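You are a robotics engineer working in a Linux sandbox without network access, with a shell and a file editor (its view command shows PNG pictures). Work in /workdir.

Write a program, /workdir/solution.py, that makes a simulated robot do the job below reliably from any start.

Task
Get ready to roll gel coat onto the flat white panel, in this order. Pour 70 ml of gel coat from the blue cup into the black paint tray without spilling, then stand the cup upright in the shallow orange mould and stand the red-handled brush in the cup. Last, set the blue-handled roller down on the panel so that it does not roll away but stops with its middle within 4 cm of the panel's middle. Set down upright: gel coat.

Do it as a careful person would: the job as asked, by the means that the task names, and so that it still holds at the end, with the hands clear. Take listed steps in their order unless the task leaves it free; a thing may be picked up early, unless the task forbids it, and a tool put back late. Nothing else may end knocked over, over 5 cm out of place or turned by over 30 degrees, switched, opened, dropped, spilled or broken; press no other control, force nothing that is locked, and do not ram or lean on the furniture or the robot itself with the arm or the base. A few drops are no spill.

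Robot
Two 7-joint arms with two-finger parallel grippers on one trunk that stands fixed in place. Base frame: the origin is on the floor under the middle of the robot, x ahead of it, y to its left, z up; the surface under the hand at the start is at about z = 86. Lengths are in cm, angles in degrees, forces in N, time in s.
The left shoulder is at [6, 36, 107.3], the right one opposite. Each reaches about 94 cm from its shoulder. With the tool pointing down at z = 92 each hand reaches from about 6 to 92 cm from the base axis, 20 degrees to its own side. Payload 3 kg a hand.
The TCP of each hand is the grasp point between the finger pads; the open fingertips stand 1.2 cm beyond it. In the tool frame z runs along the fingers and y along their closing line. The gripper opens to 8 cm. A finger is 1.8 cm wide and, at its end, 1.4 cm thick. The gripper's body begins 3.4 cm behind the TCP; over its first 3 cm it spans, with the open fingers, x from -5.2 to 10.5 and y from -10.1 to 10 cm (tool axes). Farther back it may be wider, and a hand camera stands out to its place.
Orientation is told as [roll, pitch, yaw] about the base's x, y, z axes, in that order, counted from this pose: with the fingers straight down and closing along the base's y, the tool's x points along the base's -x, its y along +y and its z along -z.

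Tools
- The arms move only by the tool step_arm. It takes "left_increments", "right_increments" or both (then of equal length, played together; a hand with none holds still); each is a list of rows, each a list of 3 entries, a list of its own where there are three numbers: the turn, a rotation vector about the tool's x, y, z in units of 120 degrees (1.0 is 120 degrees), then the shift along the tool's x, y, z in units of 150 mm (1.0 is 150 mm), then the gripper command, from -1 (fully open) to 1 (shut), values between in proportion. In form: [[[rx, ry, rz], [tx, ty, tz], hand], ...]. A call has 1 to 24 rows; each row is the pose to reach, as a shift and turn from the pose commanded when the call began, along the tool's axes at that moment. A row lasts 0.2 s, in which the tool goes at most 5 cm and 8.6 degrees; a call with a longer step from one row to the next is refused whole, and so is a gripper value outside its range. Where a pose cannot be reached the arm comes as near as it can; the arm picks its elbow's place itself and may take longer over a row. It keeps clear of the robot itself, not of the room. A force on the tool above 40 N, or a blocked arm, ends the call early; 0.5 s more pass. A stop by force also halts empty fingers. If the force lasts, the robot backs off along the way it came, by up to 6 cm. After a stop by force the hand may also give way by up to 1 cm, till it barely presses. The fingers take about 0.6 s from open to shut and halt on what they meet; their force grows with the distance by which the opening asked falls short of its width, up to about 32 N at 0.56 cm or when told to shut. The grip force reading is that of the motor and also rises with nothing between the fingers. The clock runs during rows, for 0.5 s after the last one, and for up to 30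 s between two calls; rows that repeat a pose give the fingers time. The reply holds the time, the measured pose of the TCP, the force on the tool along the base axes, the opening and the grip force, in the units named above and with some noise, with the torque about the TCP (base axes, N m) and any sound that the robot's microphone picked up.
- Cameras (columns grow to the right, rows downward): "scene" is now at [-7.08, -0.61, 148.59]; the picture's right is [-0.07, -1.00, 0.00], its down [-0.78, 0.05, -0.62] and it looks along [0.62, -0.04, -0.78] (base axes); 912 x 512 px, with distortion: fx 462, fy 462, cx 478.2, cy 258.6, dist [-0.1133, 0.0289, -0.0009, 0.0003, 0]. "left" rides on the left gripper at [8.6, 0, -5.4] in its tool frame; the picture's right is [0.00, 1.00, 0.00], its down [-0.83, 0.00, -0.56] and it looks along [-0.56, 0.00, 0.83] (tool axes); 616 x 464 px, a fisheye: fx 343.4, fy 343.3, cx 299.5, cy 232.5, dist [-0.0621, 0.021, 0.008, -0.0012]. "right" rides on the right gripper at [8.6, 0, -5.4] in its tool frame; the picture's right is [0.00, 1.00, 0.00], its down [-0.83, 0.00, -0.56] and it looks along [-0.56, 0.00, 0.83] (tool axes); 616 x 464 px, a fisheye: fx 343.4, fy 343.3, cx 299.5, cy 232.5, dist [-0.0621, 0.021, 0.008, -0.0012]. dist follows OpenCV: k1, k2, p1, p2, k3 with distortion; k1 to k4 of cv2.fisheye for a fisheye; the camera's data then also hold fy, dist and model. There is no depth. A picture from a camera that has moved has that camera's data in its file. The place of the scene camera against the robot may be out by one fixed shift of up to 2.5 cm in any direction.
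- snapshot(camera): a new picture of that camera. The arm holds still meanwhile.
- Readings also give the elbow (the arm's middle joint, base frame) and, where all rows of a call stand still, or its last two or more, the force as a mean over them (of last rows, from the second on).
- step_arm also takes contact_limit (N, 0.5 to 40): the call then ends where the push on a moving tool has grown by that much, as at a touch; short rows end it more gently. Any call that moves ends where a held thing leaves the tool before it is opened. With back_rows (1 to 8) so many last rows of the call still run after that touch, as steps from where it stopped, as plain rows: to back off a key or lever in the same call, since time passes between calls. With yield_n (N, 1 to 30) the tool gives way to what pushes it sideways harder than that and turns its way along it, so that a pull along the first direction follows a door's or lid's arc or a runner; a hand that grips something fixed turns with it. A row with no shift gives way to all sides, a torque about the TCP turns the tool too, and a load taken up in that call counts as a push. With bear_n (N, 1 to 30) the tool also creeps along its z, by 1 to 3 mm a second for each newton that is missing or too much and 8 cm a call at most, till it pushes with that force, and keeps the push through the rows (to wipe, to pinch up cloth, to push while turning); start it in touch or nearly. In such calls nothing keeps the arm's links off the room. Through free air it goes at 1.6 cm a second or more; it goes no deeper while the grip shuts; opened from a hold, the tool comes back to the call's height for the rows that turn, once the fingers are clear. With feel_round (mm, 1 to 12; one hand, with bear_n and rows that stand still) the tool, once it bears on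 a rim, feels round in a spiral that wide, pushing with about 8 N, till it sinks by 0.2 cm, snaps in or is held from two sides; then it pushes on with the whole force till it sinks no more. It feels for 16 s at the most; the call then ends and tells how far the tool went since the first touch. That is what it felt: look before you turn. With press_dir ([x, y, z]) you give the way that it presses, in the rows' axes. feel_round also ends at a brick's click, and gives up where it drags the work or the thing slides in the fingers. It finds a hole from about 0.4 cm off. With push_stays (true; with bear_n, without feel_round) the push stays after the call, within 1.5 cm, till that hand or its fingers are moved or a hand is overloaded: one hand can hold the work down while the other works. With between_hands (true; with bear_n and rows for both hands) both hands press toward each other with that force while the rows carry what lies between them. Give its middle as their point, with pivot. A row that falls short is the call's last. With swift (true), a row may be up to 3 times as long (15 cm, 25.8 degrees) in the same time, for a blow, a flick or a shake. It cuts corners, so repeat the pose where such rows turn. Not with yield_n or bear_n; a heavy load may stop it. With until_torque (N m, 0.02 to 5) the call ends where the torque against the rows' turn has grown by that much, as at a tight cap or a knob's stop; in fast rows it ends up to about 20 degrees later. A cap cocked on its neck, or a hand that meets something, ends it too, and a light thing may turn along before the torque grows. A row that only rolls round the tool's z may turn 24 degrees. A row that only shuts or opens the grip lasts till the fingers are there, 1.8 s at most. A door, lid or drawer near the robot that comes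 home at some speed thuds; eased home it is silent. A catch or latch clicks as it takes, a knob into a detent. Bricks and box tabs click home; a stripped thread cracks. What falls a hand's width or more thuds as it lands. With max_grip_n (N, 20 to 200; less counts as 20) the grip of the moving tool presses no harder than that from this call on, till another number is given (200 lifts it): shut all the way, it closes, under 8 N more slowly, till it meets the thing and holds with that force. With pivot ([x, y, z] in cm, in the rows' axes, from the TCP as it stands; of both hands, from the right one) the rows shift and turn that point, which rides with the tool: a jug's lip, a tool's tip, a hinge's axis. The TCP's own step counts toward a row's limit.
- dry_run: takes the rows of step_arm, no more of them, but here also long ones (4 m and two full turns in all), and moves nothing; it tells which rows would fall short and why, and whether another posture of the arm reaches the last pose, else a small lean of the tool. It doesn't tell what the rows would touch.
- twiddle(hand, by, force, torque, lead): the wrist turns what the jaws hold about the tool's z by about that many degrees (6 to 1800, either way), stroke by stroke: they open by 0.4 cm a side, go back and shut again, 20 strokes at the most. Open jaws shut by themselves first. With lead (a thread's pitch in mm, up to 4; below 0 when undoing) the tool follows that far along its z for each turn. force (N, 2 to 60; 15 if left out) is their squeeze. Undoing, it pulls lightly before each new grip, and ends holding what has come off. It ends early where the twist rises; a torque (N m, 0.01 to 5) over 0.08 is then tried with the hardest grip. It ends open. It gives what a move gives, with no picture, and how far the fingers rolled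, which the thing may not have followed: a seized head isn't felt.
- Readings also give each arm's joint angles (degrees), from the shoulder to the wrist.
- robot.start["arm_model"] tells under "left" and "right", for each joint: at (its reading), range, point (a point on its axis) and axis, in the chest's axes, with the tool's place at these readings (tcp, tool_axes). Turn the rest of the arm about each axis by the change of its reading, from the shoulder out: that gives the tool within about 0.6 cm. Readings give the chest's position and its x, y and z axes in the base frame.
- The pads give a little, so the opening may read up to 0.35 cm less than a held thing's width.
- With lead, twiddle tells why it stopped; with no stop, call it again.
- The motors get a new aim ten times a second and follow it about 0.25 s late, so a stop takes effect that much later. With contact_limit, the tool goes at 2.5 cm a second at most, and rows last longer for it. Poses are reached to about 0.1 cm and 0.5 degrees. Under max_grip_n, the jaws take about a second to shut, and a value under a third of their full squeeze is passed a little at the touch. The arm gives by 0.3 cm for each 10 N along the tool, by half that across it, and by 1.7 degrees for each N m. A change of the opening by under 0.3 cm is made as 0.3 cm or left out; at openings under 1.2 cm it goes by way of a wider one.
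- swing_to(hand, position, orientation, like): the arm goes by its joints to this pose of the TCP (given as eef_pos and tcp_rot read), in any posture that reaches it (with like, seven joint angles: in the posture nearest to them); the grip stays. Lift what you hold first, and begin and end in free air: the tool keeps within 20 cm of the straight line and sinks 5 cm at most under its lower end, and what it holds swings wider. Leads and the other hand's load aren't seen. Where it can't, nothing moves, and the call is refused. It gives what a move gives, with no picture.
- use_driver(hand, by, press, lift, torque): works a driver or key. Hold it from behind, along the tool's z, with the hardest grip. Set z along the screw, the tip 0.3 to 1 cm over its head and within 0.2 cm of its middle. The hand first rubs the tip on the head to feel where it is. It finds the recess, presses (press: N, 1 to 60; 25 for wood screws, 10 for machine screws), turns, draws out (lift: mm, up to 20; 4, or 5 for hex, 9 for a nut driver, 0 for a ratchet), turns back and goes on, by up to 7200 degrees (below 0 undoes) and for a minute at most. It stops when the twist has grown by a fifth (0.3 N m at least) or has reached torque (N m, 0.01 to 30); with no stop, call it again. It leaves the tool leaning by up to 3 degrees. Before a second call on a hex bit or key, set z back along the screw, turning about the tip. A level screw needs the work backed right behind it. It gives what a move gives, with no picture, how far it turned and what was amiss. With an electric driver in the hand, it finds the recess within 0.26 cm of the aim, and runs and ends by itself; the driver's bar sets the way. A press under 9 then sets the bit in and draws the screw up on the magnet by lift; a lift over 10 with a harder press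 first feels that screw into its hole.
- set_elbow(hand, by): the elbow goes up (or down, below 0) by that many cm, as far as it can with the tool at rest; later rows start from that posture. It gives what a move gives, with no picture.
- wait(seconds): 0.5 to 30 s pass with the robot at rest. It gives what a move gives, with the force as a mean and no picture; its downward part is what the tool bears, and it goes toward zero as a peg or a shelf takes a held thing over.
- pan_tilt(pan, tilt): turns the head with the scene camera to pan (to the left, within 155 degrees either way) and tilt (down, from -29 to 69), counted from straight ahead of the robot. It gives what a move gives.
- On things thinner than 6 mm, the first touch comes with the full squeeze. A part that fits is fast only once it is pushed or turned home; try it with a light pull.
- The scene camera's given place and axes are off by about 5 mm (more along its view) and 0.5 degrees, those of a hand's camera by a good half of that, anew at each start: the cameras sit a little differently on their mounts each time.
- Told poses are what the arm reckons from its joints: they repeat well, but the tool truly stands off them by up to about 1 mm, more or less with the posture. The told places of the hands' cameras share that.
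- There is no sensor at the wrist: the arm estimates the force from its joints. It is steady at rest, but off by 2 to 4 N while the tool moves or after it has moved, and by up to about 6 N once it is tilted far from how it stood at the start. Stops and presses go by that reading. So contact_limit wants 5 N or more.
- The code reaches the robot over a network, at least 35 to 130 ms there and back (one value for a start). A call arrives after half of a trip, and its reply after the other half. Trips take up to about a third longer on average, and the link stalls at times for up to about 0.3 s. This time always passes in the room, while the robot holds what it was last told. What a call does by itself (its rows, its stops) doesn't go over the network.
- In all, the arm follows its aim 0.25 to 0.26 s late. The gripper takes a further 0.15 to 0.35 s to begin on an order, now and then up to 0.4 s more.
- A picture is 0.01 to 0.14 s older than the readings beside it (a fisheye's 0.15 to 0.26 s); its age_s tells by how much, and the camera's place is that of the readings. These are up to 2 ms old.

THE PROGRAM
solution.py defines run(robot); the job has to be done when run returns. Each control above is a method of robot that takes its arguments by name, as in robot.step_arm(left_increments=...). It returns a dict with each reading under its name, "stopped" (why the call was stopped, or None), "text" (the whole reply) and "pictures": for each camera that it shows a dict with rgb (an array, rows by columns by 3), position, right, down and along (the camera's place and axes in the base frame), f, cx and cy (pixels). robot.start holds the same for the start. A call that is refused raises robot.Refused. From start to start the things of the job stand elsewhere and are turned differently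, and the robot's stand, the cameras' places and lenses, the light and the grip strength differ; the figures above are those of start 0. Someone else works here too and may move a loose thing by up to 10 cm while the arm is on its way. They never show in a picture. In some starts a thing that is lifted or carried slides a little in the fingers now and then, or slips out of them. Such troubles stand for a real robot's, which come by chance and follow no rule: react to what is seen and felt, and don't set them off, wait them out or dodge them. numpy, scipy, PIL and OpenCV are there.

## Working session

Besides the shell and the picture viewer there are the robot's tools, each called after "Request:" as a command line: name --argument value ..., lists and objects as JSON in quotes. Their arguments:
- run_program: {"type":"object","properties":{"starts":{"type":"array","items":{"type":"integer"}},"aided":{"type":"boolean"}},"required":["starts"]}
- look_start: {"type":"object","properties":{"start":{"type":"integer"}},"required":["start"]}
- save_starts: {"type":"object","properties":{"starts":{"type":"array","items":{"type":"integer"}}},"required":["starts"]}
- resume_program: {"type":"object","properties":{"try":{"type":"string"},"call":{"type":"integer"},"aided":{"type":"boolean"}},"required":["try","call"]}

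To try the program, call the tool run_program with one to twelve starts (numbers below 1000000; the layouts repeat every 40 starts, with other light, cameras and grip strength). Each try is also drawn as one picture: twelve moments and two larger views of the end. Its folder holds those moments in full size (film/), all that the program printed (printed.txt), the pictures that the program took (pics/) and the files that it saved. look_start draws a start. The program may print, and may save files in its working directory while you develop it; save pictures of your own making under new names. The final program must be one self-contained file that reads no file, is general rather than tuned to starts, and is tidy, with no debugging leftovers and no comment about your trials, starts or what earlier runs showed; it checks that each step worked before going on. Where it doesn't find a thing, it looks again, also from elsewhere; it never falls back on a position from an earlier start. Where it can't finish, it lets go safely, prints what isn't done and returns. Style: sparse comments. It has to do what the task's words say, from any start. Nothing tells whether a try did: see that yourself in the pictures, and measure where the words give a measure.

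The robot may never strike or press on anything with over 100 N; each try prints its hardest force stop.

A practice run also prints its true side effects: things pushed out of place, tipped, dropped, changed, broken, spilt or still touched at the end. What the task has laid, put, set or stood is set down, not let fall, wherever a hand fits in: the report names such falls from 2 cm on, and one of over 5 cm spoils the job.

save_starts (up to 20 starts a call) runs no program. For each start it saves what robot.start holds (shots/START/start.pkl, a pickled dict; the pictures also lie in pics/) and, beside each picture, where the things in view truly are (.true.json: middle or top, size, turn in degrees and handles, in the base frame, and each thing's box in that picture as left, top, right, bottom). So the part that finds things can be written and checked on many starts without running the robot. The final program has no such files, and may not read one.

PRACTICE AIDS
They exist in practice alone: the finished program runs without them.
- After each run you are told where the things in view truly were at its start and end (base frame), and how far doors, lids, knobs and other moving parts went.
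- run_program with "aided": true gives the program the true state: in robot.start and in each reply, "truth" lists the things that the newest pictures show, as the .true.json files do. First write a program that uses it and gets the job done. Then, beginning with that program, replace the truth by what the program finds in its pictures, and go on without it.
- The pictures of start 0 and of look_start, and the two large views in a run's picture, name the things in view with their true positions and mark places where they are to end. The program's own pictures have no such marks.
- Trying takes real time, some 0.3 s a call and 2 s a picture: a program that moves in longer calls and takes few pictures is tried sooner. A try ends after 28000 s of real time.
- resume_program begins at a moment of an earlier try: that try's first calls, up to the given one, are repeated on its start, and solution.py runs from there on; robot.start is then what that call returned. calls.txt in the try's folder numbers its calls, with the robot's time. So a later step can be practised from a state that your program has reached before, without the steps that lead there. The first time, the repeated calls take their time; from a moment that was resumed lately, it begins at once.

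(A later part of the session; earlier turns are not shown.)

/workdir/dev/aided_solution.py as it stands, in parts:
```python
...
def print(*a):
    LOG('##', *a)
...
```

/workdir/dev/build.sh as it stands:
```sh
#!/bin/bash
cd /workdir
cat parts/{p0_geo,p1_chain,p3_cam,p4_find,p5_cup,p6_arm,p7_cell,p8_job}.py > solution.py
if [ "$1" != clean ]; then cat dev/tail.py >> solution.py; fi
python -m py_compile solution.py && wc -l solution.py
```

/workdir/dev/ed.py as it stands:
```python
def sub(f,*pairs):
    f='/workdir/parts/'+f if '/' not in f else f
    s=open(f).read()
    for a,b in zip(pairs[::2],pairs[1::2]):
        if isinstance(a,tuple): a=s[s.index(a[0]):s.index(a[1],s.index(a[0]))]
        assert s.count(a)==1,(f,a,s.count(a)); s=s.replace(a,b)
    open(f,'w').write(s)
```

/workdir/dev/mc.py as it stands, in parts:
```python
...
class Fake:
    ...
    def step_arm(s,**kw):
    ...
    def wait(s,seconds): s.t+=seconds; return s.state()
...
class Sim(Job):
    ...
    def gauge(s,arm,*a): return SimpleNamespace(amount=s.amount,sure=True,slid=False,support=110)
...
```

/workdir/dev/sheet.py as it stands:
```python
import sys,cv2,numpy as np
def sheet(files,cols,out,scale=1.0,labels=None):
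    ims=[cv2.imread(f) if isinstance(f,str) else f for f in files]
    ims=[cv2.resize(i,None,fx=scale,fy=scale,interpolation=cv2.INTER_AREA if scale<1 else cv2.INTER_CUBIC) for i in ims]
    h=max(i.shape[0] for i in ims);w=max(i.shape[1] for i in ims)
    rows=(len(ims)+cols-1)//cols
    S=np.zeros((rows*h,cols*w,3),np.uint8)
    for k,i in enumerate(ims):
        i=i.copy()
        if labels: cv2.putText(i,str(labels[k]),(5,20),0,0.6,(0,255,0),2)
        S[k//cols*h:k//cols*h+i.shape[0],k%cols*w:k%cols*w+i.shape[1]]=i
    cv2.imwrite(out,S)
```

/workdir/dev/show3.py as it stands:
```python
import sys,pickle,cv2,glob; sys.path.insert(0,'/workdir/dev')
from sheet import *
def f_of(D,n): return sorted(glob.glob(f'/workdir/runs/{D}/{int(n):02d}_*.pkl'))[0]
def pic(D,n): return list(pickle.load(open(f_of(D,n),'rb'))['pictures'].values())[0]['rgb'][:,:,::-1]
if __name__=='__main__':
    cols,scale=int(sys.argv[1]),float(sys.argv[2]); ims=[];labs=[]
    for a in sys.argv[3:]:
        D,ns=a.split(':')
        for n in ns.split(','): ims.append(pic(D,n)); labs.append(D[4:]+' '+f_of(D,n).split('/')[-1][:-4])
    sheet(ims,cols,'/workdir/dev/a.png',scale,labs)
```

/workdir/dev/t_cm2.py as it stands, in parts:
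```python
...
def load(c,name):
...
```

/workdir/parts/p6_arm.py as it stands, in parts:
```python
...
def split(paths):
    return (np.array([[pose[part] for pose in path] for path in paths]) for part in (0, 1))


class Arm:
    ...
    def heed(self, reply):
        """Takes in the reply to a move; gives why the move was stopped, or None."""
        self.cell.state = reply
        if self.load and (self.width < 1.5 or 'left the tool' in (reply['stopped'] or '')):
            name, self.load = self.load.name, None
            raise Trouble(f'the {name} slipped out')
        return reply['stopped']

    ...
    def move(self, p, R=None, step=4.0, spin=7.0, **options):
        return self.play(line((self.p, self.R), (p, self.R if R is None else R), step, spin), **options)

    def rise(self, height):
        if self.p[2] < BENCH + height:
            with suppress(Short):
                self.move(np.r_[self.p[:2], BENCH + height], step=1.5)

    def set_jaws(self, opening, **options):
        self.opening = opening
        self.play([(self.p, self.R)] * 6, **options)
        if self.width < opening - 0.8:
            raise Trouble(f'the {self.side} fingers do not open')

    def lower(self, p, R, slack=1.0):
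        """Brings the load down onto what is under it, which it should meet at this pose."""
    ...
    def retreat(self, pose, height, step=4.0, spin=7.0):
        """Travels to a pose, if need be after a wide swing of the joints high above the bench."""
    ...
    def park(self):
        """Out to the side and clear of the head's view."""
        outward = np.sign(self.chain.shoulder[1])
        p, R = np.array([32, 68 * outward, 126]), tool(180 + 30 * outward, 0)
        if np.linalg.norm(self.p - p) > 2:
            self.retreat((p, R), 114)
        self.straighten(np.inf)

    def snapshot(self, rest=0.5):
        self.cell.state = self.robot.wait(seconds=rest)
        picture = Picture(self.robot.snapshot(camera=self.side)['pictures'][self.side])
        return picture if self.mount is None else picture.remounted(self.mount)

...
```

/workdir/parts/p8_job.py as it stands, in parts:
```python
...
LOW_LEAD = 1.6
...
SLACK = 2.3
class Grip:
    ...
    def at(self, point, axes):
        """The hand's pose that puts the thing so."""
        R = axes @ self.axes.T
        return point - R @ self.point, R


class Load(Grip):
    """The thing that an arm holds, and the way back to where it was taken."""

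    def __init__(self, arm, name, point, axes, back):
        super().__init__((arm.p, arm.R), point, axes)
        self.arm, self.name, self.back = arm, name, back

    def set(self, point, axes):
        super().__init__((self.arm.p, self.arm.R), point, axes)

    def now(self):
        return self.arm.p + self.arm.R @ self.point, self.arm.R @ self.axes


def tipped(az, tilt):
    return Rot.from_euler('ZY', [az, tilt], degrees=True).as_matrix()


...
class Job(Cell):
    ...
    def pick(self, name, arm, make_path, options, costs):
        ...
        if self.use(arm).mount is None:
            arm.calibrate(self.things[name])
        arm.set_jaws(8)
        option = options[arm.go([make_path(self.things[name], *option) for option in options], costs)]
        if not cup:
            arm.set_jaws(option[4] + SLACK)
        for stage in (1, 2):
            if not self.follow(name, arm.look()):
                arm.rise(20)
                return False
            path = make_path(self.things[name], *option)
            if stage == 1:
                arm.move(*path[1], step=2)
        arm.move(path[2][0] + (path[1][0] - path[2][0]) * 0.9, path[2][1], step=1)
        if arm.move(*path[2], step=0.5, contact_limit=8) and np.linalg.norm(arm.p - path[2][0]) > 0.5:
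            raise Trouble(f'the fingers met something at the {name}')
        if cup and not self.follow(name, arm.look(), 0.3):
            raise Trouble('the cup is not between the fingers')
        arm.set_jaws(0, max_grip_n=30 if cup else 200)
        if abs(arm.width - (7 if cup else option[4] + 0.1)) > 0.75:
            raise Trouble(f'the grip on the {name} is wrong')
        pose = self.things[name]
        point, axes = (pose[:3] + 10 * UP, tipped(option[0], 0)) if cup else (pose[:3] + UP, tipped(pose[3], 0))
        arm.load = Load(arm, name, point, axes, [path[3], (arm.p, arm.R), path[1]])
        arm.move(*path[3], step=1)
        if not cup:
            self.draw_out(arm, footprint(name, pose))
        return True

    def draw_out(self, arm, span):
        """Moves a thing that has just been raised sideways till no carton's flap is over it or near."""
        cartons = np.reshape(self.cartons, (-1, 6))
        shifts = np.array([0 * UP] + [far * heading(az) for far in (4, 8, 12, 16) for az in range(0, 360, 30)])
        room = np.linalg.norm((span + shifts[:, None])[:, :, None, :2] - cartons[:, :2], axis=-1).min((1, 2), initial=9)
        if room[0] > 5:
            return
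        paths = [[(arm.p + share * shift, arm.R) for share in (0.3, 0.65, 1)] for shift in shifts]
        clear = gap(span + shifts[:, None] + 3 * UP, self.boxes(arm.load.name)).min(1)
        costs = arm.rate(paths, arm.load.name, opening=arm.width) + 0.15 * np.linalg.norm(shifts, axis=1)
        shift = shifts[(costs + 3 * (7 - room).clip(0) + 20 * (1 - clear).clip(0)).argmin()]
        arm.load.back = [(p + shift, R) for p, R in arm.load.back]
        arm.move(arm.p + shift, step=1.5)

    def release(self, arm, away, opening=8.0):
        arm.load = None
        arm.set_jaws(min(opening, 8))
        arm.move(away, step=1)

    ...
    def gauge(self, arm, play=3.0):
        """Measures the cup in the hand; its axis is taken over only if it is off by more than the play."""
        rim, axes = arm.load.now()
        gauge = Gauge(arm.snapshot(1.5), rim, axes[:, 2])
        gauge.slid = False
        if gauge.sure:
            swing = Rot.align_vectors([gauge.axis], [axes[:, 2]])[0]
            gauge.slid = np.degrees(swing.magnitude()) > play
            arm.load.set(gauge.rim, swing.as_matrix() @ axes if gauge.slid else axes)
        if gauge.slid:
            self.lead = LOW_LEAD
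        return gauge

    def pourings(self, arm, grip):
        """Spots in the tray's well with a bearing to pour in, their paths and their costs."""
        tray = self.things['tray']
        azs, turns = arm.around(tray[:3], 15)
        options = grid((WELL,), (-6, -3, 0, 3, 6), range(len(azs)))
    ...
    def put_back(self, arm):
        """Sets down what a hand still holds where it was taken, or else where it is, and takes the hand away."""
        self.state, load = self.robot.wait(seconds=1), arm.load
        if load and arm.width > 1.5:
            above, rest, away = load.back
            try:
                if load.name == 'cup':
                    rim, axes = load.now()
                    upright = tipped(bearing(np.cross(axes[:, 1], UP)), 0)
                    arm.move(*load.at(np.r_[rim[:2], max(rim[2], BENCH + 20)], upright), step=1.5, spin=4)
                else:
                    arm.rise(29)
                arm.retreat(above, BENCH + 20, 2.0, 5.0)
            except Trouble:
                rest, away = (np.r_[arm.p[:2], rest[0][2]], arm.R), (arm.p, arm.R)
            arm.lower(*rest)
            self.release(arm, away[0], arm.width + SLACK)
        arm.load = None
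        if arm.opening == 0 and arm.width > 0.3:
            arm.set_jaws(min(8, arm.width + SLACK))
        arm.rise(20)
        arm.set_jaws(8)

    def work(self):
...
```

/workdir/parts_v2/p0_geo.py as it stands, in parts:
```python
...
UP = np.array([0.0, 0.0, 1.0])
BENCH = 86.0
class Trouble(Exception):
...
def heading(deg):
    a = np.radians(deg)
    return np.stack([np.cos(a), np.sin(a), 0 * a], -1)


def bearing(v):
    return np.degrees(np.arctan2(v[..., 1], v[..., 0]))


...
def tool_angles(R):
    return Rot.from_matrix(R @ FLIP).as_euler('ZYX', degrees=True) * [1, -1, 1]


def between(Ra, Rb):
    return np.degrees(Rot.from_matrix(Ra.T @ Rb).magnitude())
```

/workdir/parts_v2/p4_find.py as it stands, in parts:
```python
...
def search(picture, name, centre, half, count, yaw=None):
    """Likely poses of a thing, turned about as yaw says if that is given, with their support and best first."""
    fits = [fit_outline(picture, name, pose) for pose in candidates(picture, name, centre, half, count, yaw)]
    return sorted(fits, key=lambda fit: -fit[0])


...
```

```bash
cd /workdir; cat parts/p5_cup.py
```

```text
class Edges:
    """The steepest step of an image within reach pixels of each point of a ring."""

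    def __init__(self, picture, image, ring, reach, wanted=True):
        self.picture, uv = picture, picture.project(ring)
        self.normals = unit((np.roll(uv, -1, 0) - np.roll(uv, 1, 0))[:, ::-1] * [1, -1])
        self.normals *= np.sign(((uv - uv.mean(0)) * self.normals).sum())
        at = (uv[:, None] + self.normals[:, None] * np.arange(-reach - 3, reach + 3.1, 0.25)[:, None]).astype(np.float32)
        profiles = gaussian_filter1d(cv2.remap(image, at, None, cv2.INTER_LINEAR), 2.5, axis=0, mode='wrap')
        step = -gaussian_filter1d(profiles, 4.5, axis=1, order=1)[:, 12:-12]
        if image.ndim == 3:
            change = unit(gaussian_filter1d((profiles[:, :10] - profiles[:, -10:]).mean(1), 2, axis=0, mode='wrap') + 1e-9)
            step = (step * change[:, None]).sum(-1) / (np.linalg.norm(profiles.mean(1), axis=1, keepdims=True) + 1e-3)
        self.strength = step.max(1).clip(0) * wanted * cv2.remap(picture.clear, at, None, cv2.INTER_NEAREST).min(1)
        near = abs(np.arange(step.shape[1]) - step.argmax(1)[:, None]) < 6
        w = (step - 0.7 * step.max(1, keepdims=True)).clip(0) * near + 1e-12
        self.places = (at[:, 12:-12] * w[..., None]).sum(1) / w.sum(1)[:, None]

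    def misfit(self, ring):
        return ((self.picture.project(ring) - self.places) * self.normals).sum(1) * (self.strength > 0)

    def support(self, ring, within=0.8):
        return self.strength * (abs(self.misfit(ring)) < within)


RIM, LIP, BORE, TAPER, DEEP = 3.52, 0.1, 3.385, 0.072, 9.75


def spokes(axis):
    first = unit(np.cross([0.3, 0.9, 0.1], axis))
    return heading(np.arange(0, 360, 2.0))[:, :2] @ [first, np.cross(axis, first)]


def volume(axis, drop):
    """What the cup holds when the level is that far below the middle of its rim."""
    depth = (np.arange(2000) + 0.5) * DEEP / 2000
    r = BORE - TAPER * depth
    t = np.clip((drop - depth * axis[2]) / max(np.hypot(axis[0], axis[1]), 1e-3) / r, -1, 1)
    return (r * r * (np.arccos(t) - t * np.sqrt(1 - t * t))).mean() * DEEP


def brim_tilt(amount):
    """The tilt at which that amount just reaches the cup's lip."""
    tilts = np.arange(100.0, 0, -1)
    held = [volume(turn([0, 1, 0], t) @ UP, BORE * np.sin(np.radians(t))) for t in tilts]
    return np.interp(amount, held, tilts)


class Gauge:
    """The rim, axis and contents of the cup in the hand, fitted to one picture from a guess of rim and axis."""

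    def __init__(self, picture, rim, axis):
        self.picture, self.guess = picture, axis
        self.bluish = picture.rgb[..., 2] - picture.rgb[..., 0]
        # Colour differences in linear light are free of the white glint on the meniscus.
        self.colour = (picture.rgb / 255) ** 2.2 @ np.float32([[-1, -1], [0, 1.5], [1, 0]])
        x = np.r_[rim, 0, 0, 0]
        for reach in (30, 16, 8, 3):
            rim = Edges(picture, self.bluish, self.rim_points(x), reach)
            x = robust_fit(lambda y: (rim.misfit(self.rim_points(y)), 0.5 * y[3:]), x, reach / 4)
        tries = [np.r_[x[:5], drop] for drop in np.arange(1.5, 9, 0.25)]
        tries.sort(key=lambda y: -np.sqrt(self.pool_edges(y, 5).strength).sum())
        _, x, on_rim, self.support = max((self.refined(y) for y in tries[:4]), key=lambda fit: fit[0])
        self.rim, self.axis = x[:3], self.axis_of(x)
        self.amount = volume(self.axis, x[5])
        self.sure = on_rim > 90 and self.support > 75

    def axis_of(self, x):
        return unit(self.guess + np.radians(x[3:5]) @ spokes(self.guess)[[0, 45]])

    def rim_points(self, x):
        axis = self.axis_of(x)
        ring = x[:3] - LIP * axis + RIM * spokes(axis)
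        return ring + LIP * unit(np.cross(np.cross(axis, spokes(axis)), self.picture.p - ring))

    def pool_points(self, x):
        axis = self.axis_of(x)
        top, down = x[:3] + BORE * spokes(axis), -axis - TAPER * spokes(axis)
        return top + down * (x[2] - x[5] - top[:, 2:]) / down[:, 2:]

    def pool_edges(self, x, reach):
        points, axis, lens = self.pool_points(x), self.axis_of(x), self.picture.p
        mouth = lens + (points - lens) * ((x[:3] - lens) @ axis / ((points - lens) @ axis))[:, None]
        return Edges(self.picture, self.colour, points, reach, np.linalg.norm(mouth - x[:3], axis=1) < BORE - 0.05)

    def refined(self, x):
        for reach in (10, 6, 4, 3, 3):
            rim, pool = Edges(self.picture, self.bluish, self.rim_points(x), 3), self.pool_edges(x, reach)
            x = robust_fit(lambda y: (np.r_[rim.misfit(self.rim_points(y)), pool.misfit(self.pool_points(y))],
                                      0.1 * y[3:5]), x, reach / 5, 4)
        on_rim, on_pool = rim.support(self.rim_points(x)), pool.support(self.pool_points(x))
        return np.sqrt(on_pool).sum(), x, np.count_nonzero(on_rim), np.count_nonzero(on_pool)


def held_brush(picture, middle, axes):
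    """The middle and axes of the brush in the hand from a guess of them, or None."""
    shoulder = spaced(placed(BRUSH_HANDLE[BRUSH_HANDLE[:, 0] > -4], np.zeros(4), 0.05), 160)
    ferrule = spaced(placed(mirrored((1.47, 2.57), (5.17, 2.57)), np.zeros(4), 0.1), 160)
    ferrule[abs(ferrule[:, 1]) < 2.5] += [0, 0, 0.6]
    neck = np.array([-3.8, 0, 0])

    def pose(x):
        R = axes @ Rot.from_euler('YZ', x[3:], degrees=True).as_matrix()
        return middle + axes @ (neck + x[:3]) - R @ neck, R

    def ring(points, x):
        return pose(x)[0] + points @ pose(x)[1].T

    x, flanks = np.zeros(5), shoulder[:, 0] > -2.7
    for reach in (40, 20, 10, 6, 4, 3):
        found = [(shoulder, Edges(picture, picture.maps['red'] if reach > 8 else picture.rgb, ring(shoulder, x), reach, flanks))]
        if reach < 8:
            found.append((ferrule, Edges(picture, picture.rgb, ring(ferrule, x), reach)))
        x = robust_fit(lambda y: (np.concatenate([e.misfit(ring(points, y)) for points, e in found]), y * [1, 3, 15, 0.1, 0.5]),
                       x, reach / 4, 4)
    return pose(x) if np.count_nonzero(found[0][1].support(ring(shoulder, x), 2)) > 0.5 * flanks.sum() else None
```

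```bash
cd /workdir; python - <<'E'
import pickle,glob
for f in sorted(glob.glob('runs/027_start42/*.pkl'))[:36]:
    s=pickle.load(open(f,'rb'))['state']
    if 'gauge' in f: print(f[-24:],s['clock'],s['left_gripper_width'],s['left_gripper_force'],s['left_eef_pos'][2])
import re
for d in sorted(glob.glob('runs/0[12]*')):
    out=[]
    for f in sorted(glob.glob(d+'/*take_cup-gauge.pkl')):
        r=pickle.load(open(f,'rb')); s=r['state']; side=list(r['pictures'])[0]
        t=[t for t in r.get('truth',[]) or [] if t['name']=='gel coat cup']
        out.append((s[side+'_gripper_width'],s[side+'_gripper_force'],round(t[0]['centre'][2]+5-s[side+'_eef_pos'][2],1) if t else None))
    if out: print(d[5:],out)
E
```

```text
42/11_take_cup-gauge.pkl 76.6 0.0 0.0 104.64
42/18_take_cup-gauge.pkl 157.5 7.26 27.0 104.62
42/25_take_cup-gauge.pkl 227.9 7.26 28.4 104.55
/27_read_level-gauge.pkl 247.0 7.24 28.1 104.66
/28_read_level-gauge.pkl 253.2 7.24 28.4 104.72
/29_read_level-gauge.pkl 258.3 7.24 28.1 104.66
/30_read_level-gauge.pkl 265.6 7.24 28.4 104.64
start42/31_tip-gauge.pkl 274.9 7.24 27.8 104.44
/32_read_level-gauge.pkl 303.0 7.15 25.3 104.65
/33_read_level-gauge.pkl 309.3 7.15 24.8 104.66
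/34_read_level-gauge.pkl 314.4 7.15 25.6 104.62
/35_read_level-gauge.pkl 323.2 7.15 25.0 104.62
/36_read_level-gauge.pkl 328.2 7.15 25.1 104.7
013_start0 [(7.11, 31.7, 1.4)]
013_start1 [(7.14, 27.7, 1.3)]
013_start14 [(7.26, 27.0, 1.5)]
013_start2 [(7.07, 21.1, 1.4)]
013_start3 [(7.22, 26.1, 1.4)]
013_start5 [(7.1, 27.2, 1.4)]
014_start14 [(7.26, 26.6, 1.4)]
014_start15 [(7.07, 27.4, 1.5)]
014_start18 [(7.24, 27.7, 1.5)]
014_start3 [(7.22, 25.9, 1.5)]
014_start4 [(7.25, 22.6, 1.5)]
014_start7 [(7.25, 20.2, 1.4)]
015_start10 [(7.13, 24.5, 1.5)]
015_start11 [(7.16, 25.0, 1.4)]
015_start12 [(7.22, 29.5, 1.5)]
015_start13 [(7.11, 28.8, 1.4)]
015_start16 [(7.1, 28.1, 1.4)]
015_start6 [(7.1, 32.2, 1.5)]
015_start8 [(7.14, 24.9, 1.4)]
015_start9 [(7.08, 31.9, 1.5)]
017_start44 [(7.14, 32.7, 1.3)]
017_start50 [(7.18, 24.2, 1.3)]
018_start51 [(7.15, 23.7, 1.4)]
018_start56 [(7.08, 26.5, 1.4)]
019_start43 [(7.22, 24.7, 1.3)]
019_start47 [(7.24, 30.0, 1.5)]
019_start52 [(7.25, 28.9, 1.4)]
019_start54 [(7.25, 26.9, 1.4)]
019_start58 [(7.25, 24.5, 1.4)]
020_start17 [(7.08, 26.9, 1.4)]
020_start19 [(7.18, 23.2, 1.4)]
020_start49 [(7.13, 26.9, 1.4)]
020_start9 [(7.13, 32.0, 1.4)]
022_start20 [(7.18, 30.1, 1.5)]
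022_start22 [(7.25, 27.0, 1.5)]
022_start24 [(7.17, 27.9, 1.4)]
026_start22 [(7.25, 25.8, 1.4)]
026_start24 [(7.17, 27.5, 1.4)]
027_start41 [(7.14, 24.2, 1.4)]
027_start42 [(0.0, 0.0, -8.6), (7.26, 27.0, 1.5), (7.26, 28.4, -0.5)]
027_start43 [(7.22, 24.4, 1.3)]
027_start45 [(7.08, 24.5, 1.4)]
027_start46 [(7.08, 32.8, 1.4)]
027_start47 [(7.24, 30.3, 1.5)]
027_start48 [(7.14, 26.0, 1.4)]
027_start51 [(7.15, 24.2, 1.4)]
027_start52 [(7.22, 28.5, 1.4)]
027_start55 [(7.1, 20.9, 1.5)]
```

```bash
cd /workdir; sed -n 133,141p runs/027_start42/log.txt | cut -c1-260; sed -n 185,199p runs/027_start42/log.txt | cut -c1-200; cat dev/peek.py; grep -nE "^ *(10[6-9]|11[0-5]|15[1-6])[ :.]" runs/027_start42/calls.txt | cut -c1-200
```

```text
[ 152.6 #108]    step_arm l 6 play<set_jaws<pick<take_cup [31.09 19.51 94.56] [ 28 -12  13 150 -11  74 -17] F [ 0.7 -2.2  1.6] w 7.26 
[ 155.4 #109]    step_arm l 11 play<move<pick<take_cup [ 31.14  19.46 104.64] [ 29 -21  12 143  -9  90 -21] F [-0.5 -2.3 -0.3] w 7.26 
[ 155.4 #109] pick ===== True (0.4s)
[ 157.5 #111] snap 18 left take_cup-gauge
[ 157.5 #111] gauge ml 134.9 sure True 161 axis [-0.   -0.01  1.  ] tilt 0.6 guess 0.5 slid True rim [ 31.01  19.64 106.24] {'centre': [31.0, 19.6, 101.1], 'yaw': 78.0, 'tilt': 1} (0.9s)
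[ 160.8 #113]    step_arm l 14 play<go<over_tray<pour [ 40.1   13.58 104.75] [ 27  -2  13 123 -13  92 -20] F [-0.8 -3.   1. ] w 4.86 stopped in row 7 (left hand): the held thing left the tool; the commanded pose is now the measured one
[ 160.8 #113] !! go Trouble the cup slipped out
[ 160.8 #113] !! pour Trouble the cup slipped out
[ 163.3 #115]    step_arm l 1 play<move<rise<put_back [ 40.11  13.62 106.01] [ 27  -3  13 122 -13  93 -21] F [ 0.6 -1.7  0.6] w 0.11 
[ 223.0 #152]    step_arm l 6 play<set_jaws<pick<take_cup [38.74 15.36 94.57] [ 21  -5  -1 145  32  65  37] F [ 2.1 -0.9  1.3] w 7.22 
[ 225.8 #153]    step_arm l 11 play<move<pick<take_cup [ 38.66  15.33 104.59] [ 15 -15   4 139  30  79  44] F [ 0.7 -0.8 -1. ] w 7.26 
[ 225.8 #153] pick ===== True (0.6s)
[ 227.9 #155] snap 25 left take_cup-gauge
[ 227.9 #155] gauge ml 133.0 sure True 121 axis [0.01 0.01 1.  ] tilt 0.6 guess 0.1 slid True rim [ 38.48  15.22 104.2 ] {'centre': [38.5, 15.2, 99.0], 'yaw': 84.0, 'tilt': 0} (0.6s)
[ 232.1 #157]    step_arm l 13 play<go<over_tray<pour [ 45.58   5.38 104.88] [ 20  10  10 109  19  90  34] F [ 1.5 -2.2 -0.5] w 7.26 
[ 235.4 #158]    step_arm l 13 play<go<over_tray<pour [ 38.68  -1.92 104.8 ] [ 31  16  22 100  -6 100   0] F [ 0.9 -2.6 -0.6] w 7.26 
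[ 236.8 #159]    swing_to l 0 straighten<go<over_tray<pour [ 38.63  -1.92 104.85] [ 48  15   2 100  -2 100  -3] F [ 0.8 -2.4 -1.3] w 7.26 
[ 240.1 #160]    step_arm l 13 play<go<over_tray<pour [ 32.62  -8.33 104.61] [ 56  12  12 106 -23  90 -33] F [-0.2 -1.  -1.8] w 7.26 
[ 240.1 #160] go left k 46 cost 1.80 best 1.66 n 66 / 95 tool [72.2 34.3  0.1] (0.2s)
[ 241.2 #162] snap 26 left pour-over_tray
[ 241.2 #162] search tray [(1.0, 43.2, -5.3, 358.6), (0.54, 54.6, -5.5, 359.0), (0.52, 47.6, -5.4, 358.8)] (0.1s)
[ 241.2 #162] follow tray True [ 43.26  -5.29  86.   358.6 ] {'centre': [43.1, -5.5, 89.2], 'yaw': -1.0, 'tilt': 0} (0.1s)
[ 244.9 #164]    step_arm l 13 play<move<read_level<pour [ 51.3   -6.62 104.67] [ 49  26   4  87 -29  89 -49] F [-0.2 -2.4 -2.1] w 7.26 
[ 247.0 #166] snap 27 left read_level-gauge
def run(robot):
    print({k: v for k, v in robot.start.items() if k not in ('pictures', 'truth', 'arm_model', 'text')})
    print(robot.start.get('text', '')[:300])
    for cam in ('scene', 'right', 'left'):
        robot.snapshot(camera=cam)
106:106 150.1 s wait
107:107 150.2 s snapshot
108:108 152.6 s step_arm
109:109 155.4 s step_arm
110:110 157.5 s wait
111:111 157.6 s snapshot
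112:112 158.8 s dry_run
113:113 160.8 s step_arm
114:114 162.5 s wait
115:115 163.3 s step_arm
151:151 220.5 s snapshot
152:152 223.0 s step_arm
153:153 225.8 s step_arm
154:154 227.9 s wait
155:155 228.0 s snapshot
156:156 228.9 s dry_run
```

```bash
cd /workdir; python dev/show3.py 3 0.7 027_start42:18,25,26,31,32,39
```

```text
(no output)
```

View /workdir/dev/a.png

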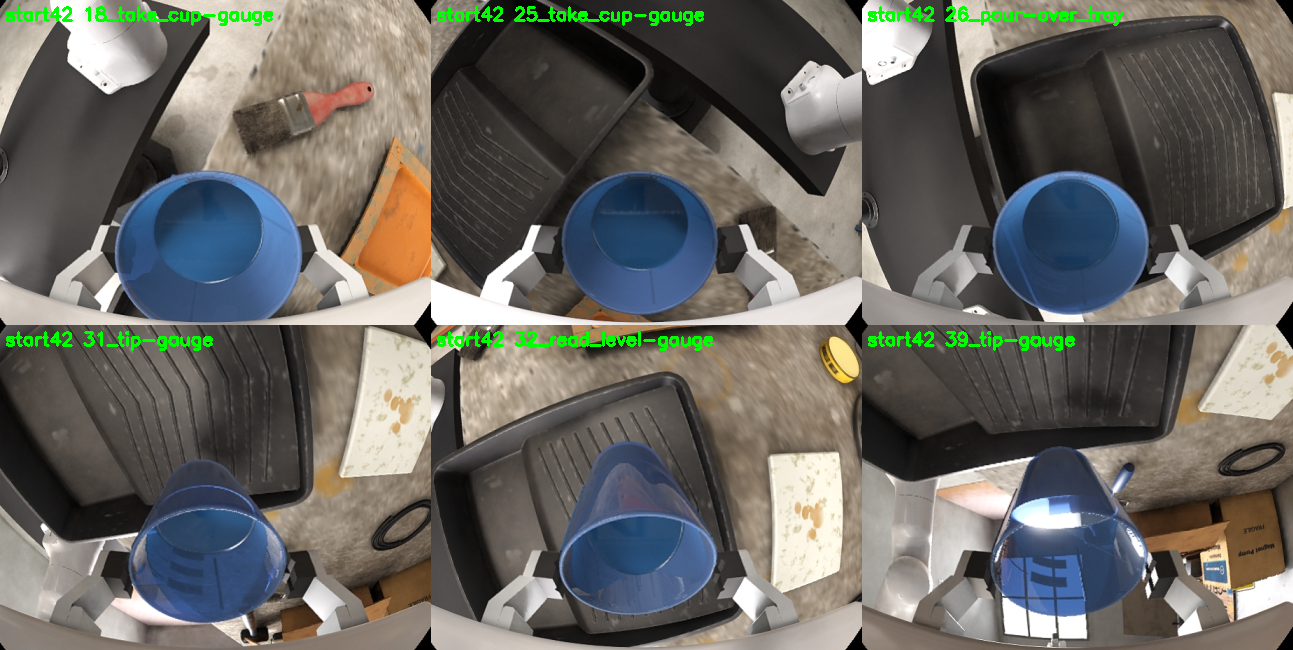

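```bash
cd /workdir; python - <<'E'
import glob,re,numpy as np
np.set_printoptions(suppress=True,precision=2,linewidth=200)
rows=[]
for d in sorted(glob.glob('runs/01[5-9]*')+glob.glob('runs/02*')):
    try: L=open(d+'/log.txt').read().split('\n')
    except: continue
    p=None
    for l in L:
        m=re.search(r'(step_arm|swing_to) [lr] \d+ \S+ \[([^\]]*)\]',l)
        if m: p=np.array(m[2].split(),float)
        m=re.search(r'gauge ml \S+ sure (\w+) (\d+) axis \[([^\]]*)\] tilt (\S+) guess (\S+) slid \w+ rim \[([^\]]*)\]',l)
        if m and p is not None:
            ax=np.array(m[3].split(),float); rim=np.array(m[6].split(),float)
            rows.append((d[5:],m[1]=='True',int(m[2]),(rim-p)@ax,abs(float(m[4])-float(m[5])),float(m[5])))
ok=[r for r in rows if r[0]!='027_start42']
for sure in (True,False):
    a=np.array([r[3:5] for r in ok if r[1]==sure]); print(sure,len(a),np.percentile(a,[0,1,5,50,95,99,100],axis=0).T)
print([ (r[0],r[1],r[2],round(r[3],2),round(r[4],1),r[5]) for r in ok if r[4]>4 or r[3]<1.15])
print([ (r[1],r[2],round(float(r[3]),2),round(r[4],1)) for r in rows if r[0]=='027_start42'])
E
```

```text
True 298 [[1.31 1.32 1.44 1.64 1.78 1.82 1.86]
 [0.   0.   0.   0.4  1.11 1.7  1.9 ]]
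False 7 [[1.25 1.25 1.27 1.63 1.66 1.66 1.66]
 [0.   0.04 0.18 1.2  4.92 5.06 5.1 ]]
[('027_start46', False, 61, np.float64(1.66), 4.5, 0.2), ('027_start46', False, 67, np.float64(1.63), 5.1, 0.1)]
[(False, 38, 1.9, 13.3), (True, 161, 1.6, 0.1), (True, 121, -0.39, 0.5), (True, 123, -0.34, 0.1), (True, 137, -0.36, 0.3), (True, 114, -0.4, 0.2), (True, 151, -0.35, 0.3), (False, 50, -0.32, 14.7), (False, 23, -0.44, 31.3), (False, 61, -0.48, 31.3), (False, 45, -0.43, 31.3), (False, 63, -0.52, 28.1), (False, 56, -0.49, 27.8), (True, 80, -0.5, 28.2), (False, 43, -0.49, 0.2), (True, 76, -0.64, 4.8), (False, 26, -0.56, 11.8)]
```

```bash
cd /workdir; python - <<'E'
import sys; sys.path.insert(0,'/workdir/dev')
from ed import sub
sub('p5_cup.py',"        self.sure = on_rim > 90 and self.support > 75\n","        self.found = on_rim > 90\n        self.sure = self.found and self.support > 75\n")
sub('p6_arm.py',"        self.cell.state = self.robot.wait(seconds=rest)\n","        self.heed(self.robot.wait(seconds=rest))\n")
sub('p8_job.py',
('''    """The thing that an arm holds''','''    def set(self'''),
'''    """The thing that an arm holds, with the pose it was taken from and the way the hand came."""

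    def __init__(self, arm, name, point, axes, away):
        super().__init__((arm.p, arm.R), point, axes)
        self.arm, self.name, self.home, self.away = arm, name, (point, axes), away

''',
"Load(arm, name, point, axes, [path[3], (arm.p, arm.R), path[1]])","Load(arm, name, point, axes, path[1][0] - path[2][0])",
"        arm.load.back = [(p + shift, R) for p, R in arm.load.back]\n","        arm.load.home = arm.load.home[0] + shift, arm.load.home[1]\n",
('''        gauge.slid = False
''','''        return gauge

    def pourings'''),
'''        swing = Rot.align_vectors([gauge.axis], [axes[:, 2]])[0]
        turned, depth = np.degrees(swing.magnitude()), (gauge.rim - arm.p) @ gauge.axis
        loose = gauge.found and (depth < 0.9 or turned > 10)
        gauge.slid = (loose or gauge.sure) and turned > play
        if loose or gauge.sure:
            arm.load.set(gauge.rim, swing.as_matrix() @ axes if gauge.slid else axes)
        if gauge.slid:
            self.lead = LOW_LEAD
        if loose and self.pour not in self.done:
            raise Trouble('the cup has slid in the fingers')
''',
('''            above, rest, away = load.back''','''        arm.rise(20)
        arm.set_jaws(8)'''),
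'''            p, R = load.at(*load.home)
            try:
                if load.name == 'cup':
                    rim, axes = load.now()
                    upright = tipped(bearing(np.cross(axes[:, 1], UP)), 0)
                    arm.move(*load.at(np.r_[rim[:2], max(rim[2], BENCH + 18)], upright), step=1.5, spin=4)
                elif np.linalg.norm((arm.p - p)[:2]) > 2:
                    arm.rise(29)
                if np.linalg.norm((arm.p - p)[:2]) > 2 or between(arm.R, R) > 10:
                    arm.retreat((p + 4 * UP, R), BENCH + 20, 2.0, 5.0)
            except Trouble:
                p, R = np.r_[arm.p[:2], p[2]], arm.R
            arm.lower(p, R)
            self.release(arm, arm.p + load.away, arm.width + SLACK)
        arm.load = None
        if arm.opening == 0:
            arm.set_jaws(min(8, arm.width + SLACK))
''')
E
cat > solution.py <<'E'
def run(robot):
    print(robot.start['left_gripper_width'], robot.start['stopped'])
    r = robot.step_arm(left_increments=[[[0,0,0],[0,0,0],1-2.3/4]]*6)
    print(r['left_gripper_width'], r['stopped'])
    r = robot.step_arm(left_increments=[[[0,0,0],[0,0,-0.1*k],1-2.3/4] for k in (1,2,3)])
    print(r['left_gripper_width'], r['stopped'])
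E
```

```text
(no output)
```

Request:
resume_program --try "027_start42" --call 55

```text
start 42: the program ran to its end; ended at 80 s after 2 calls; force stops 0; side effects: none; picture: runs/028_start42/film.png
truly, at the start (base frame, cm): gel coat cup middle [32.7, 20.8, 91.0], turned 79.0 degrees; paint tray middle [43.1, -5.5, 89.2], turned -1.0 degrees; mould top [64.5, 27.4, 86.6], turned 177.0 degrees; laminating brush middle [38.2, 36.1, 86.8], turned -133.0 degrees; resin roller middle [53.1, -49.8, 87.2], turned -106.0 degrees; fibreglass panel middle [75.1, -14.8, 86.6], turned 168.0 degrees; hatch mould middle [64.5, 27.4, 87.3], turned 177.0 degrees
truly, at the end (base frame, cm): gel coat cup middle [31.0, 19.6, 91.0], turned 78.0 degrees; paint tray middle [43.1, -5.5, 89.2], turned -1.0 degrees; mould top [64.5, 27.4, 86.6], turned 177.0 degrees; laminating brush middle [38.2, 36.1, 86.8], turned -133.0 degrees; resin roller middle [53.1, -49.8, 87.2], turned -106.0 degrees; fibreglass panel middle [75.1, -14.8, 86.6], turned 168.0 degrees; hatch mould middle [64.5, 27.4, 87.3], turned 177.0 degrees; front carton flap middle [47.0, -95.3, 97.9], turned to 214.2 degrees (shut 0.0, open 190.0); roller drum middle [49.3, -61.4, 87.2], turned to 0.9 degrees (shut 0.0, open 360.0)
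truly, parts that move: vice jaw slides from 0 (shut) to 80 (open) mm: 0 at the start, 0 to 0 on the way, 0 at the end; vice screw bar turns from 0 (shut) to 200 (open) degrees: 0 at the start, 0 to 0 on the way, 0 at the end; left carton flap turns from 0 (shut) to 190 (open) degrees: 200.2 at the start, 200.2 to 200.2 on the way, 200.2 at the end; roller drum turns from 0 (shut) to 360 (open) degrees: 0.9 at the start, 0.9 to 0.9 on the way, 0.9 at the end; front carton flap turns from 0 (shut) to 190 (open) degrees: 214.2 at the start, 214.2 to 214.2 on the way, 214.2 at the end; vent cock turns from 0 (shut) to 90 (open) degrees: 0 at the start, 0 to 0 on the way, 0 at the end; catalyst pump slides from 0 (shut) to 13 (open) mm: -0 at the start, -0 to -0 on the way, -0 at the end; fume fan vanes turns from 0 (shut) to 180 (open) degrees: 0 at the start, 0 to 0 on the way, 0 at the end
0.0 None
2.31 None
2.31 None
```

```bash
cd /workdir; sed -i 's/max(rim\[2\], BENCH + 18)/max(rim[2], BENCH + 20)/' parts/p8_job.py; dev/build.sh; grep -E "survey" runs/027_start42/log.txt | head -1 | cut -c1-400; cat >> solution.py <<'E'


def _run0(robot):
    job = Job(robot)
    job.things = {'cup': np.array([38.5, 15.2, 86, 0]), 'tray': np.array([43.2, -5.3, 86, 358.6]), 'mould': np.array([64.5, 27.5, 86, 176.5]),
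                  'brush': np.array([38.2, 36.1, 86, -133.]), 'roller': np.array([55., -43, 86, -106.]), 'panel': np.array([75.1, -14.8, 86, 168.])}
    arm = job.arms[0]
    arm.mount, arm.opening = np.array([0.1, -0.03, -0.37, 0.08, -0.02, 0.39]), 0
    az = tool_angles(arm.R)[0]
    arm.load = Load(arm, 'cup', np.array([38.5, 15.2, 106]), tipped(az, 0), -5 * heading(az))
    arm.load.home = np.array([38.5, 15.2, 96]), tipped(az, 0)
    try:
        job.gauge(arm, 0)
    except Trouble as e:
        print('trouble:', e)
        job.put_back(arm)
        arm.park()
    job.work()
E
```

```text
1518 solution.py
[  15.7 #10] survey {'cup': array([35.73, 21.44, 86.  ,  0.  ]), 'tray': array([48.7 , -5.11, 86.  , -1.62]), 'mould': array([ 68.65,  28.66,  86.  , 178.66]), 'panel': array([ 79.28, -15.07,  86.  , 167.37]), 'brush': array([ 41.48,  37.5 ,  86.  , 227.63]), 'roller': array([ 58.  , -43.76,  86.  ,  73.43])} (2.2s)
```

Request:
resume_program --try "027_start42" --call 153 --aided true

```text
start 42: the program ran to its end; ended at 562 s after 211 calls; force stops 0; side effects: cup tipped; cup was dropped, not set down; picture: runs/029_start42/film.png
truly, at the start (base frame, cm): gel coat cup middle [32.7, 20.8, 91.0], turned 79.0 degrees; paint tray middle [43.1, -5.5, 89.2], turned -1.0 degrees; mould top [64.5, 27.4, 86.6], turned 177.0 degrees; laminating brush middle [38.2, 36.1, 86.8], turned -133.0 degrees; resin roller middle [53.1, -49.8, 87.2], turned -106.0 degrees; fibreglass panel middle [75.1, -14.8, 86.6], turned 168.0 degrees; hatch mould middle [64.5, 27.4, 87.3], turned 177.0 degrees
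truly, at the end (base frame, cm): gel coat cup middle [33.1, 2.3, 89.7], turned 91.0 degrees; paint tray middle [42.9, -5.4, 89.2], turned -1.0 degrees; mould top [64.5, 27.4, 86.6], turned 177.0 degrees; laminating brush middle [38.2, 36.1, 86.8], turned -133.0 degrees; resin roller middle [53.1, -49.8, 87.2], turned -106.0 degrees; fibreglass panel middle [75.1, -14.8, 86.6], turned 168.0 degrees; front carton flap middle [47.0, -95.3, 97.9], turned to 214.2 degrees (shut 0.0, open 190.0); roller drum middle [49.3, -61.4, 87.2], turned to 0.9 degrees (shut 0.0, open 360.0)
truly, parts that move: front carton flap turns from 0 (shut) to 190 (open) degrees: 214.2 at the start, 214.2 to 214.2 on the way, 214.2 at the end; roller drum turns from 0 (shut) to 360 (open) degrees: 0.9 at the start, 0.9 to 0.9 on the way, 0.9 at the end; vice jaw slides from 0 (shut) to 80 (open) mm: 0 at the start, 0 to 0 on the way, 0 at the end; vice screw bar turns from 0 (shut) to 200 (open) degrees: 0 at the start, 0 to 0 on the way, 0 at the end; vent cock turns from 0 (shut) to 90 (open) degrees: 0 at the start, 0 to 0 on the way, 0 at the end; catalyst pump slides from 0 (shut) to 13 (open) mm: -0 at the start, -0 to -0 on the way, -0 at the end; fume fan vanes turns from 0 (shut) to 180 (open) degrees: 0 at the start, 0 to 0 on the way, 0 at the end; left carton flap turns from 0 (shut) to 190 (open) degrees: 200.2 at the start, 200.2 to 200.2 on the way, 200.2 at the end
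trouble: the cup slipped out
Not done: pour the gel coat; stand the cup in the mould; stand the brush in the cup; lay the roller on the panel (the cup was not found).
```

```bash
cd /workdir; grep -vE "search|snap " runs/029_start42/log.txt | head -60 | cut -c1-230
```

```text
[ 228.7 #1] !! gauge Trouble the cup slipped out
[ 232.6 #3]    step_arm l 6 play<set_jaws<put_back [ 38.72  15.37 104.54] [ 18 -15   1 139  29  79  45] F [ 0.3 -0.8  0.9] w 2.31 
[ 233.4 #4]    step_arm l 1 play<move<rise<put_back [ 38.72  15.37 105.99] [ 15 -16   3 138  29  81  45] F [0.6 0.1 0.6] w 2.31 
[ 236.0 #5]    step_arm l 6 play<set_jaws<put_back [ 38.71  15.32 106.05] [ 15 -16   3 138  29  81  45] F [0.8 0.3 0.6] w 7.94 
[ 236.0 #5] put_back ===== None (0.0s)
[ 239.6 #7]    step_arm l 14 play<go<retreat<park [ 55.7   42.17 119.61] [  0   0 -10  98   7  99  23] F [ 0.3 -2.   1. ] w 7.94 
[ 243.0 #8]    step_arm l 13 play<go<retreat<park [ 31.93  68.07 126.  ] [-19 -28 -24 116 -11  90 -10] F [ 0.4 -1.3  0.5] w 7.94 
[ 244.7 #9]    swing_to l 0 straighten<go<retreat<park [ 31.91  68.07 125.93] [-50 -25  -1 117   0  89 -21] F [ 0.1 -0.6  0.8] w 7.94 
[ 244.7 #9] go left k 0 cost 0.00 best 0.00 n 1 / 1 tool [-150.     0.3    0.1] (0.1s)
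[ 248.2 #11]    step_arm l 13 play<go<view<locate [ 54.11  52.6  121.87] [-30  -3  14  99  -9  94 -42] F [ 0.  -0.7  1.3] w 7.94 
[ 252.2 #12]    step_arm l 13 play<go<view<locate [ 65.16  22.76 118.25] [ -9  19  37  81 -33  98 -56] F [-0.4 -1.9  0.6] w 7.94 
[ 254.8 #13]    swing_to l 0 straighten<go<view<locate [ 65.21  22.75 118.27] [ 20  16   0  82 -24  95 -62] F [-0.2 -1.1  0.2] w 7.94 
[ 254.8 #13] go left k 53 cost 0.63 best 0.63 n 110 / 133 tool [97.3 26.6 -0.4] (0.1s)
[ 256.0 #15] spot mould [ 64.56  27.48  86.   176.62] {'centre': [64.5, 27.4, 87.3], 'yaw': 177.0, 'tilt': 0} (0.2s)
[ 259.5 #17]    step_arm l 11 play<go<view<locate [ 40.41  -9.4  121.61] [ 44  10  21  86 -27  99 -60] F [ 0.5 -1.  -1. ] w 7.94 
[ 260.9 #18]    swing_to l 0 straighten<go<view<locate [ 40.4   -9.4  121.57] [ 59   9   3  86 -24  98 -61] F [-0.4 -0.1 -0.3] w 7.94 
[ 260.9 #18] go left k 53 cost 0.55 best 0.55 n 112 / 133 tool [57.2 27.3 -0.1] (0.1s)
[ 262.1 #20] spot tray [43.25 -5.04 86.   -1.25] {'centre': [42.9, -5.4, 89.2], 'yaw': -1.0, 'tilt': 0} (0.1s)
[ 264.4 #22]    step_arm l 6 play<go<view<locate [ 38.3   10.19 118.27] [ 56 -15  -7 118 -20  97 -42] F [ 1.  -1.2  1.4] w 7.94 
[ 264.4 #22] go left k 60 cost 0.72 best 0.72 n 131 / 133 tool [87.3 26.9 -0.2] (0.0s)
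[ 265.6 #24] spot cup None {'centre': [33.1, 2.3, 89.7], 'yaw': 91.0, 'tilt': 85} (0.0s)
[ 269.3 #26]    step_arm l 14 play<go<view<locate [ 42.66  12.49 125.32] [ 47  -3 -14  92   0 117   1] F [ 0.9 -1.4  0.8] w 7.94 
[ 269.3 #26] go left k 88 cost 0.54 best 0.54 n 133 / 133 tool [147.6  27.   -0.1] (0.0s)
[ 270.5 #28] spot cup None {'centre': [33.1, 2.3, 89.7], 'yaw': 91.0, 'tilt': 85} (0.0s)
[ 273.1 #30]    step_arm l 8 play<go<retreat<park [ 47.81  42.76 125.62] [ 31 -18 -32 105  -9 104  -2] F [ 0.4 -2.5  1.8] w 7.94 
[ 275.0 #31]    swing_to l 0 straighten<go<retreat<park [ 47.82  42.79 125.62] [ -8 -14   0 105  -2 103 -10] F [ 0.8 -1.8  1.8] w 7.94 
[ 278.0 #32]    step_arm l 8 play<go<retreat<park [ 32.03  67.95 126.01] [-24 -28 -20 117  -9  89 -12] F [-0.9 -0.4  1. ] w 7.94 
[ 280.3 #33]    swing_to l 0 straighten<go<retreat<park [ 32.01  67.99 126.01] [-50 -26  -1 117   0  89 -20] F [ 1.2 -1.3  2. ] w 7.94 
[ 280.3 #33] go left k 0 cost 0.00 best 0.00 n 1 / 1 tool [-149.8   -0.    -0.1] (0.1s)
[ 293.1 #44]    step_arm l 14 play<go<view<locate [ 53.56  51.47 125.67] [-30  -3  15  93 -10 100 -44] F [-1.  -0.4  0.7] w 7.94 
[ 297.1 #45]    step_arm l 13 play<go<view<locate [ 43.37  30.06 125.21] [-14 -27  27 117 -13  98 -67] F [ 0.7 -2.1  1. ] w 7.94 
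[ 299.7 #46]    swing_to l 0 straighten<go<view<locate [ 43.36  30.03 125.19] [ 21 -23   1 116 -22 102 -56] F [ 0.8 -1.6  0.8] w 7.94 
[ 299.7 #46] go left k 53 cost 0.63 best 0.63 n 132 / 133 tool [103.8  27.   -0.2] (0.1s)
[ 300.8 #48] spot cup None {'centre': [33.1, 2.3, 89.7], 'yaw': 91.0, 'tilt': 85} (0.0s)
[ 304.3 #50]    step_arm l 12 play<go<view<locate [ 45.73   1.68 125.3 ] [ 33  17  10  67  -2 124   2] F [ 1.  -2.1  0.9] w 7.94 
[ 304.3 #50] go left k 88 cost 0.60 best 0.60 n 122 / 133 tool [139.1  27.2   0. ] (0.0s)
[ 305.4 #52] spot cup None {'centre': [33.1, 2.3, 89.7], 'yaw': 91.0, 'tilt': 85} (0.1s)
[ 308.6 #54]    step_arm l 11 play<go<retreat<park [ 52.61  40.22 125.48] [  7  -7 -10  97  -3 103  -9] F [-0.3 -2.1  2.2] w 7.94 
[ 312.2 #55]    step_arm l 11 play<go<retreat<park [ 32.08  67.95 125.99] [-11 -31 -29 116 -14  91  -7] F [-1.3 -0.8  1.2] w 7.94 
[ 314.3 #56]    swing_to l 0 straighten<go<retreat<park [ 32.07  67.93 126.  ] [-29 -27 -17 117  -8  89 -14] F [-0.4 -0.5  1.3] w 7.94 
[ 315.8 #57]    swing_to l 0 straighten<go<retreat<park [ 32.07  67.96 126.01] [-50 -26  -1 117   0  88 -21] F [-0.5 -0.9  2.4] w 7.94 
[ 315.8 #57] go left k 0 cost 0.00 best 0.00 n 1 / 1 tool [-150.    -0.1    0. ] (0.1s)
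[ 318.8 #59]    step_arm r 11 play<go<view<calibrate [ 54.23 -49.03 121.  ] [-33  -8  16 106   4  87  17] F [-1.6 -0.3 -0.5] w 8.01 
[ 321.4 #60]    step_arm r 10 play<go<view<calibrate [ 40.65 -28.99 117.37] [-22 -36  22 134  19  89  32] F [-0.7 -0.4  1. ] w 8.01 
[ 323.1 #61]    swing_to r 0 straighten<go<view<calibrate [ 40.66 -28.98 117.42] [  8 -33   0 135   7  85  45] F [-1.6 -0.9  1.9] w 8.01 
[ 323.1 #61] go right k 107 cost 0.88 best 0.88 n 127 / 133 tool [141.6   9.6  -0.4] (0.1s)
[ 327.4 #65]    step_arm r 11 play<go<view<calibrate [ 53.79 -21.25 116.41] [ 13  -5   3 108   2  86   7] F [-0.6  0.7  0.2] w 8.01 
[ 330.3 #66]    step_arm r 11 play<go<view<calibrate [ 38.08 -22.45 115.4 ] [ 19 -33   6 137  -2  84 -32] F [-3.  -1.3 -0.7] w 8.01 
[ 330.3 #66] go right k 72 cost 1.67 best 1.67 n 126 / 133 tool [-124.     9.9   -0.1] (0.1s)
[ 334.2 #70]    step_arm r 9 play<go<view<calibrate [ 52.55 -17.68 111.86] [ 19  -3   8 114 -14  81 -49] F [-1.   0.   1.4] w 8.01 
[ 336.4 #71]    step_arm r 8 play<go<view<calibrate [ 41.81 -22.95 108.23] [ 22 -26   9 144 -23  71 -63] F [-1.9 -0.3  0.4] w 8.01 
[ 336.4 #71] go right k 46 cost 1.55 best 1.55 n 121 / 133 tool [-77.6  27.1   0.4] (0.1s)
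[ 337.6 #73] camera_mount [ 0.04  0.05  0.22  0.01 -0.07 -0.22] (1.1s)
[ 340.6 #75]    step_arm r 5 play<go<view<locate [ 41.77 -19.98 125.24] [ 20 -22  13 115 -19 100 -61] F [-1.8  1.2 -1.3] w 8.01 
[ 340.6 #75] go right k 53 cost 0.62 best 0.62 n 133 / 133 tool [-88.2  27.1   0.2] (0.0s)
[ 341.7 #77] spot cup None {'centre': [33.1, 2.3, 89.7], 'yaw': 91.0, 'tilt': 85} (0.1s)
[ 345.2 #79]    step_arm r 11 play<go<view<locate [ 55.97 -33.6  125.21] [  7   6   2  82 -14 115 -33] F [-1.7  1.7  0.8] w 8.01 
[ 348.0 #80]    step_arm r 11 play<go<view<locate [ 46.65 -51.74 125.29] [ -8  -3 -13  93   0 117   1] F [-1.9 -0.5 -1.3] w 8.01 
[ 348.0 #80] go right k 88 cost 0.54 best 0.54 n 133 / 133 tool [158.5  26.6   0.1] (0.1s)
[ 349.2 #82] spot cup None {'centre': [33.1, 2.3, 89.7], 'yaw': 91.0, 'tilt': 85} (0.1s)
```

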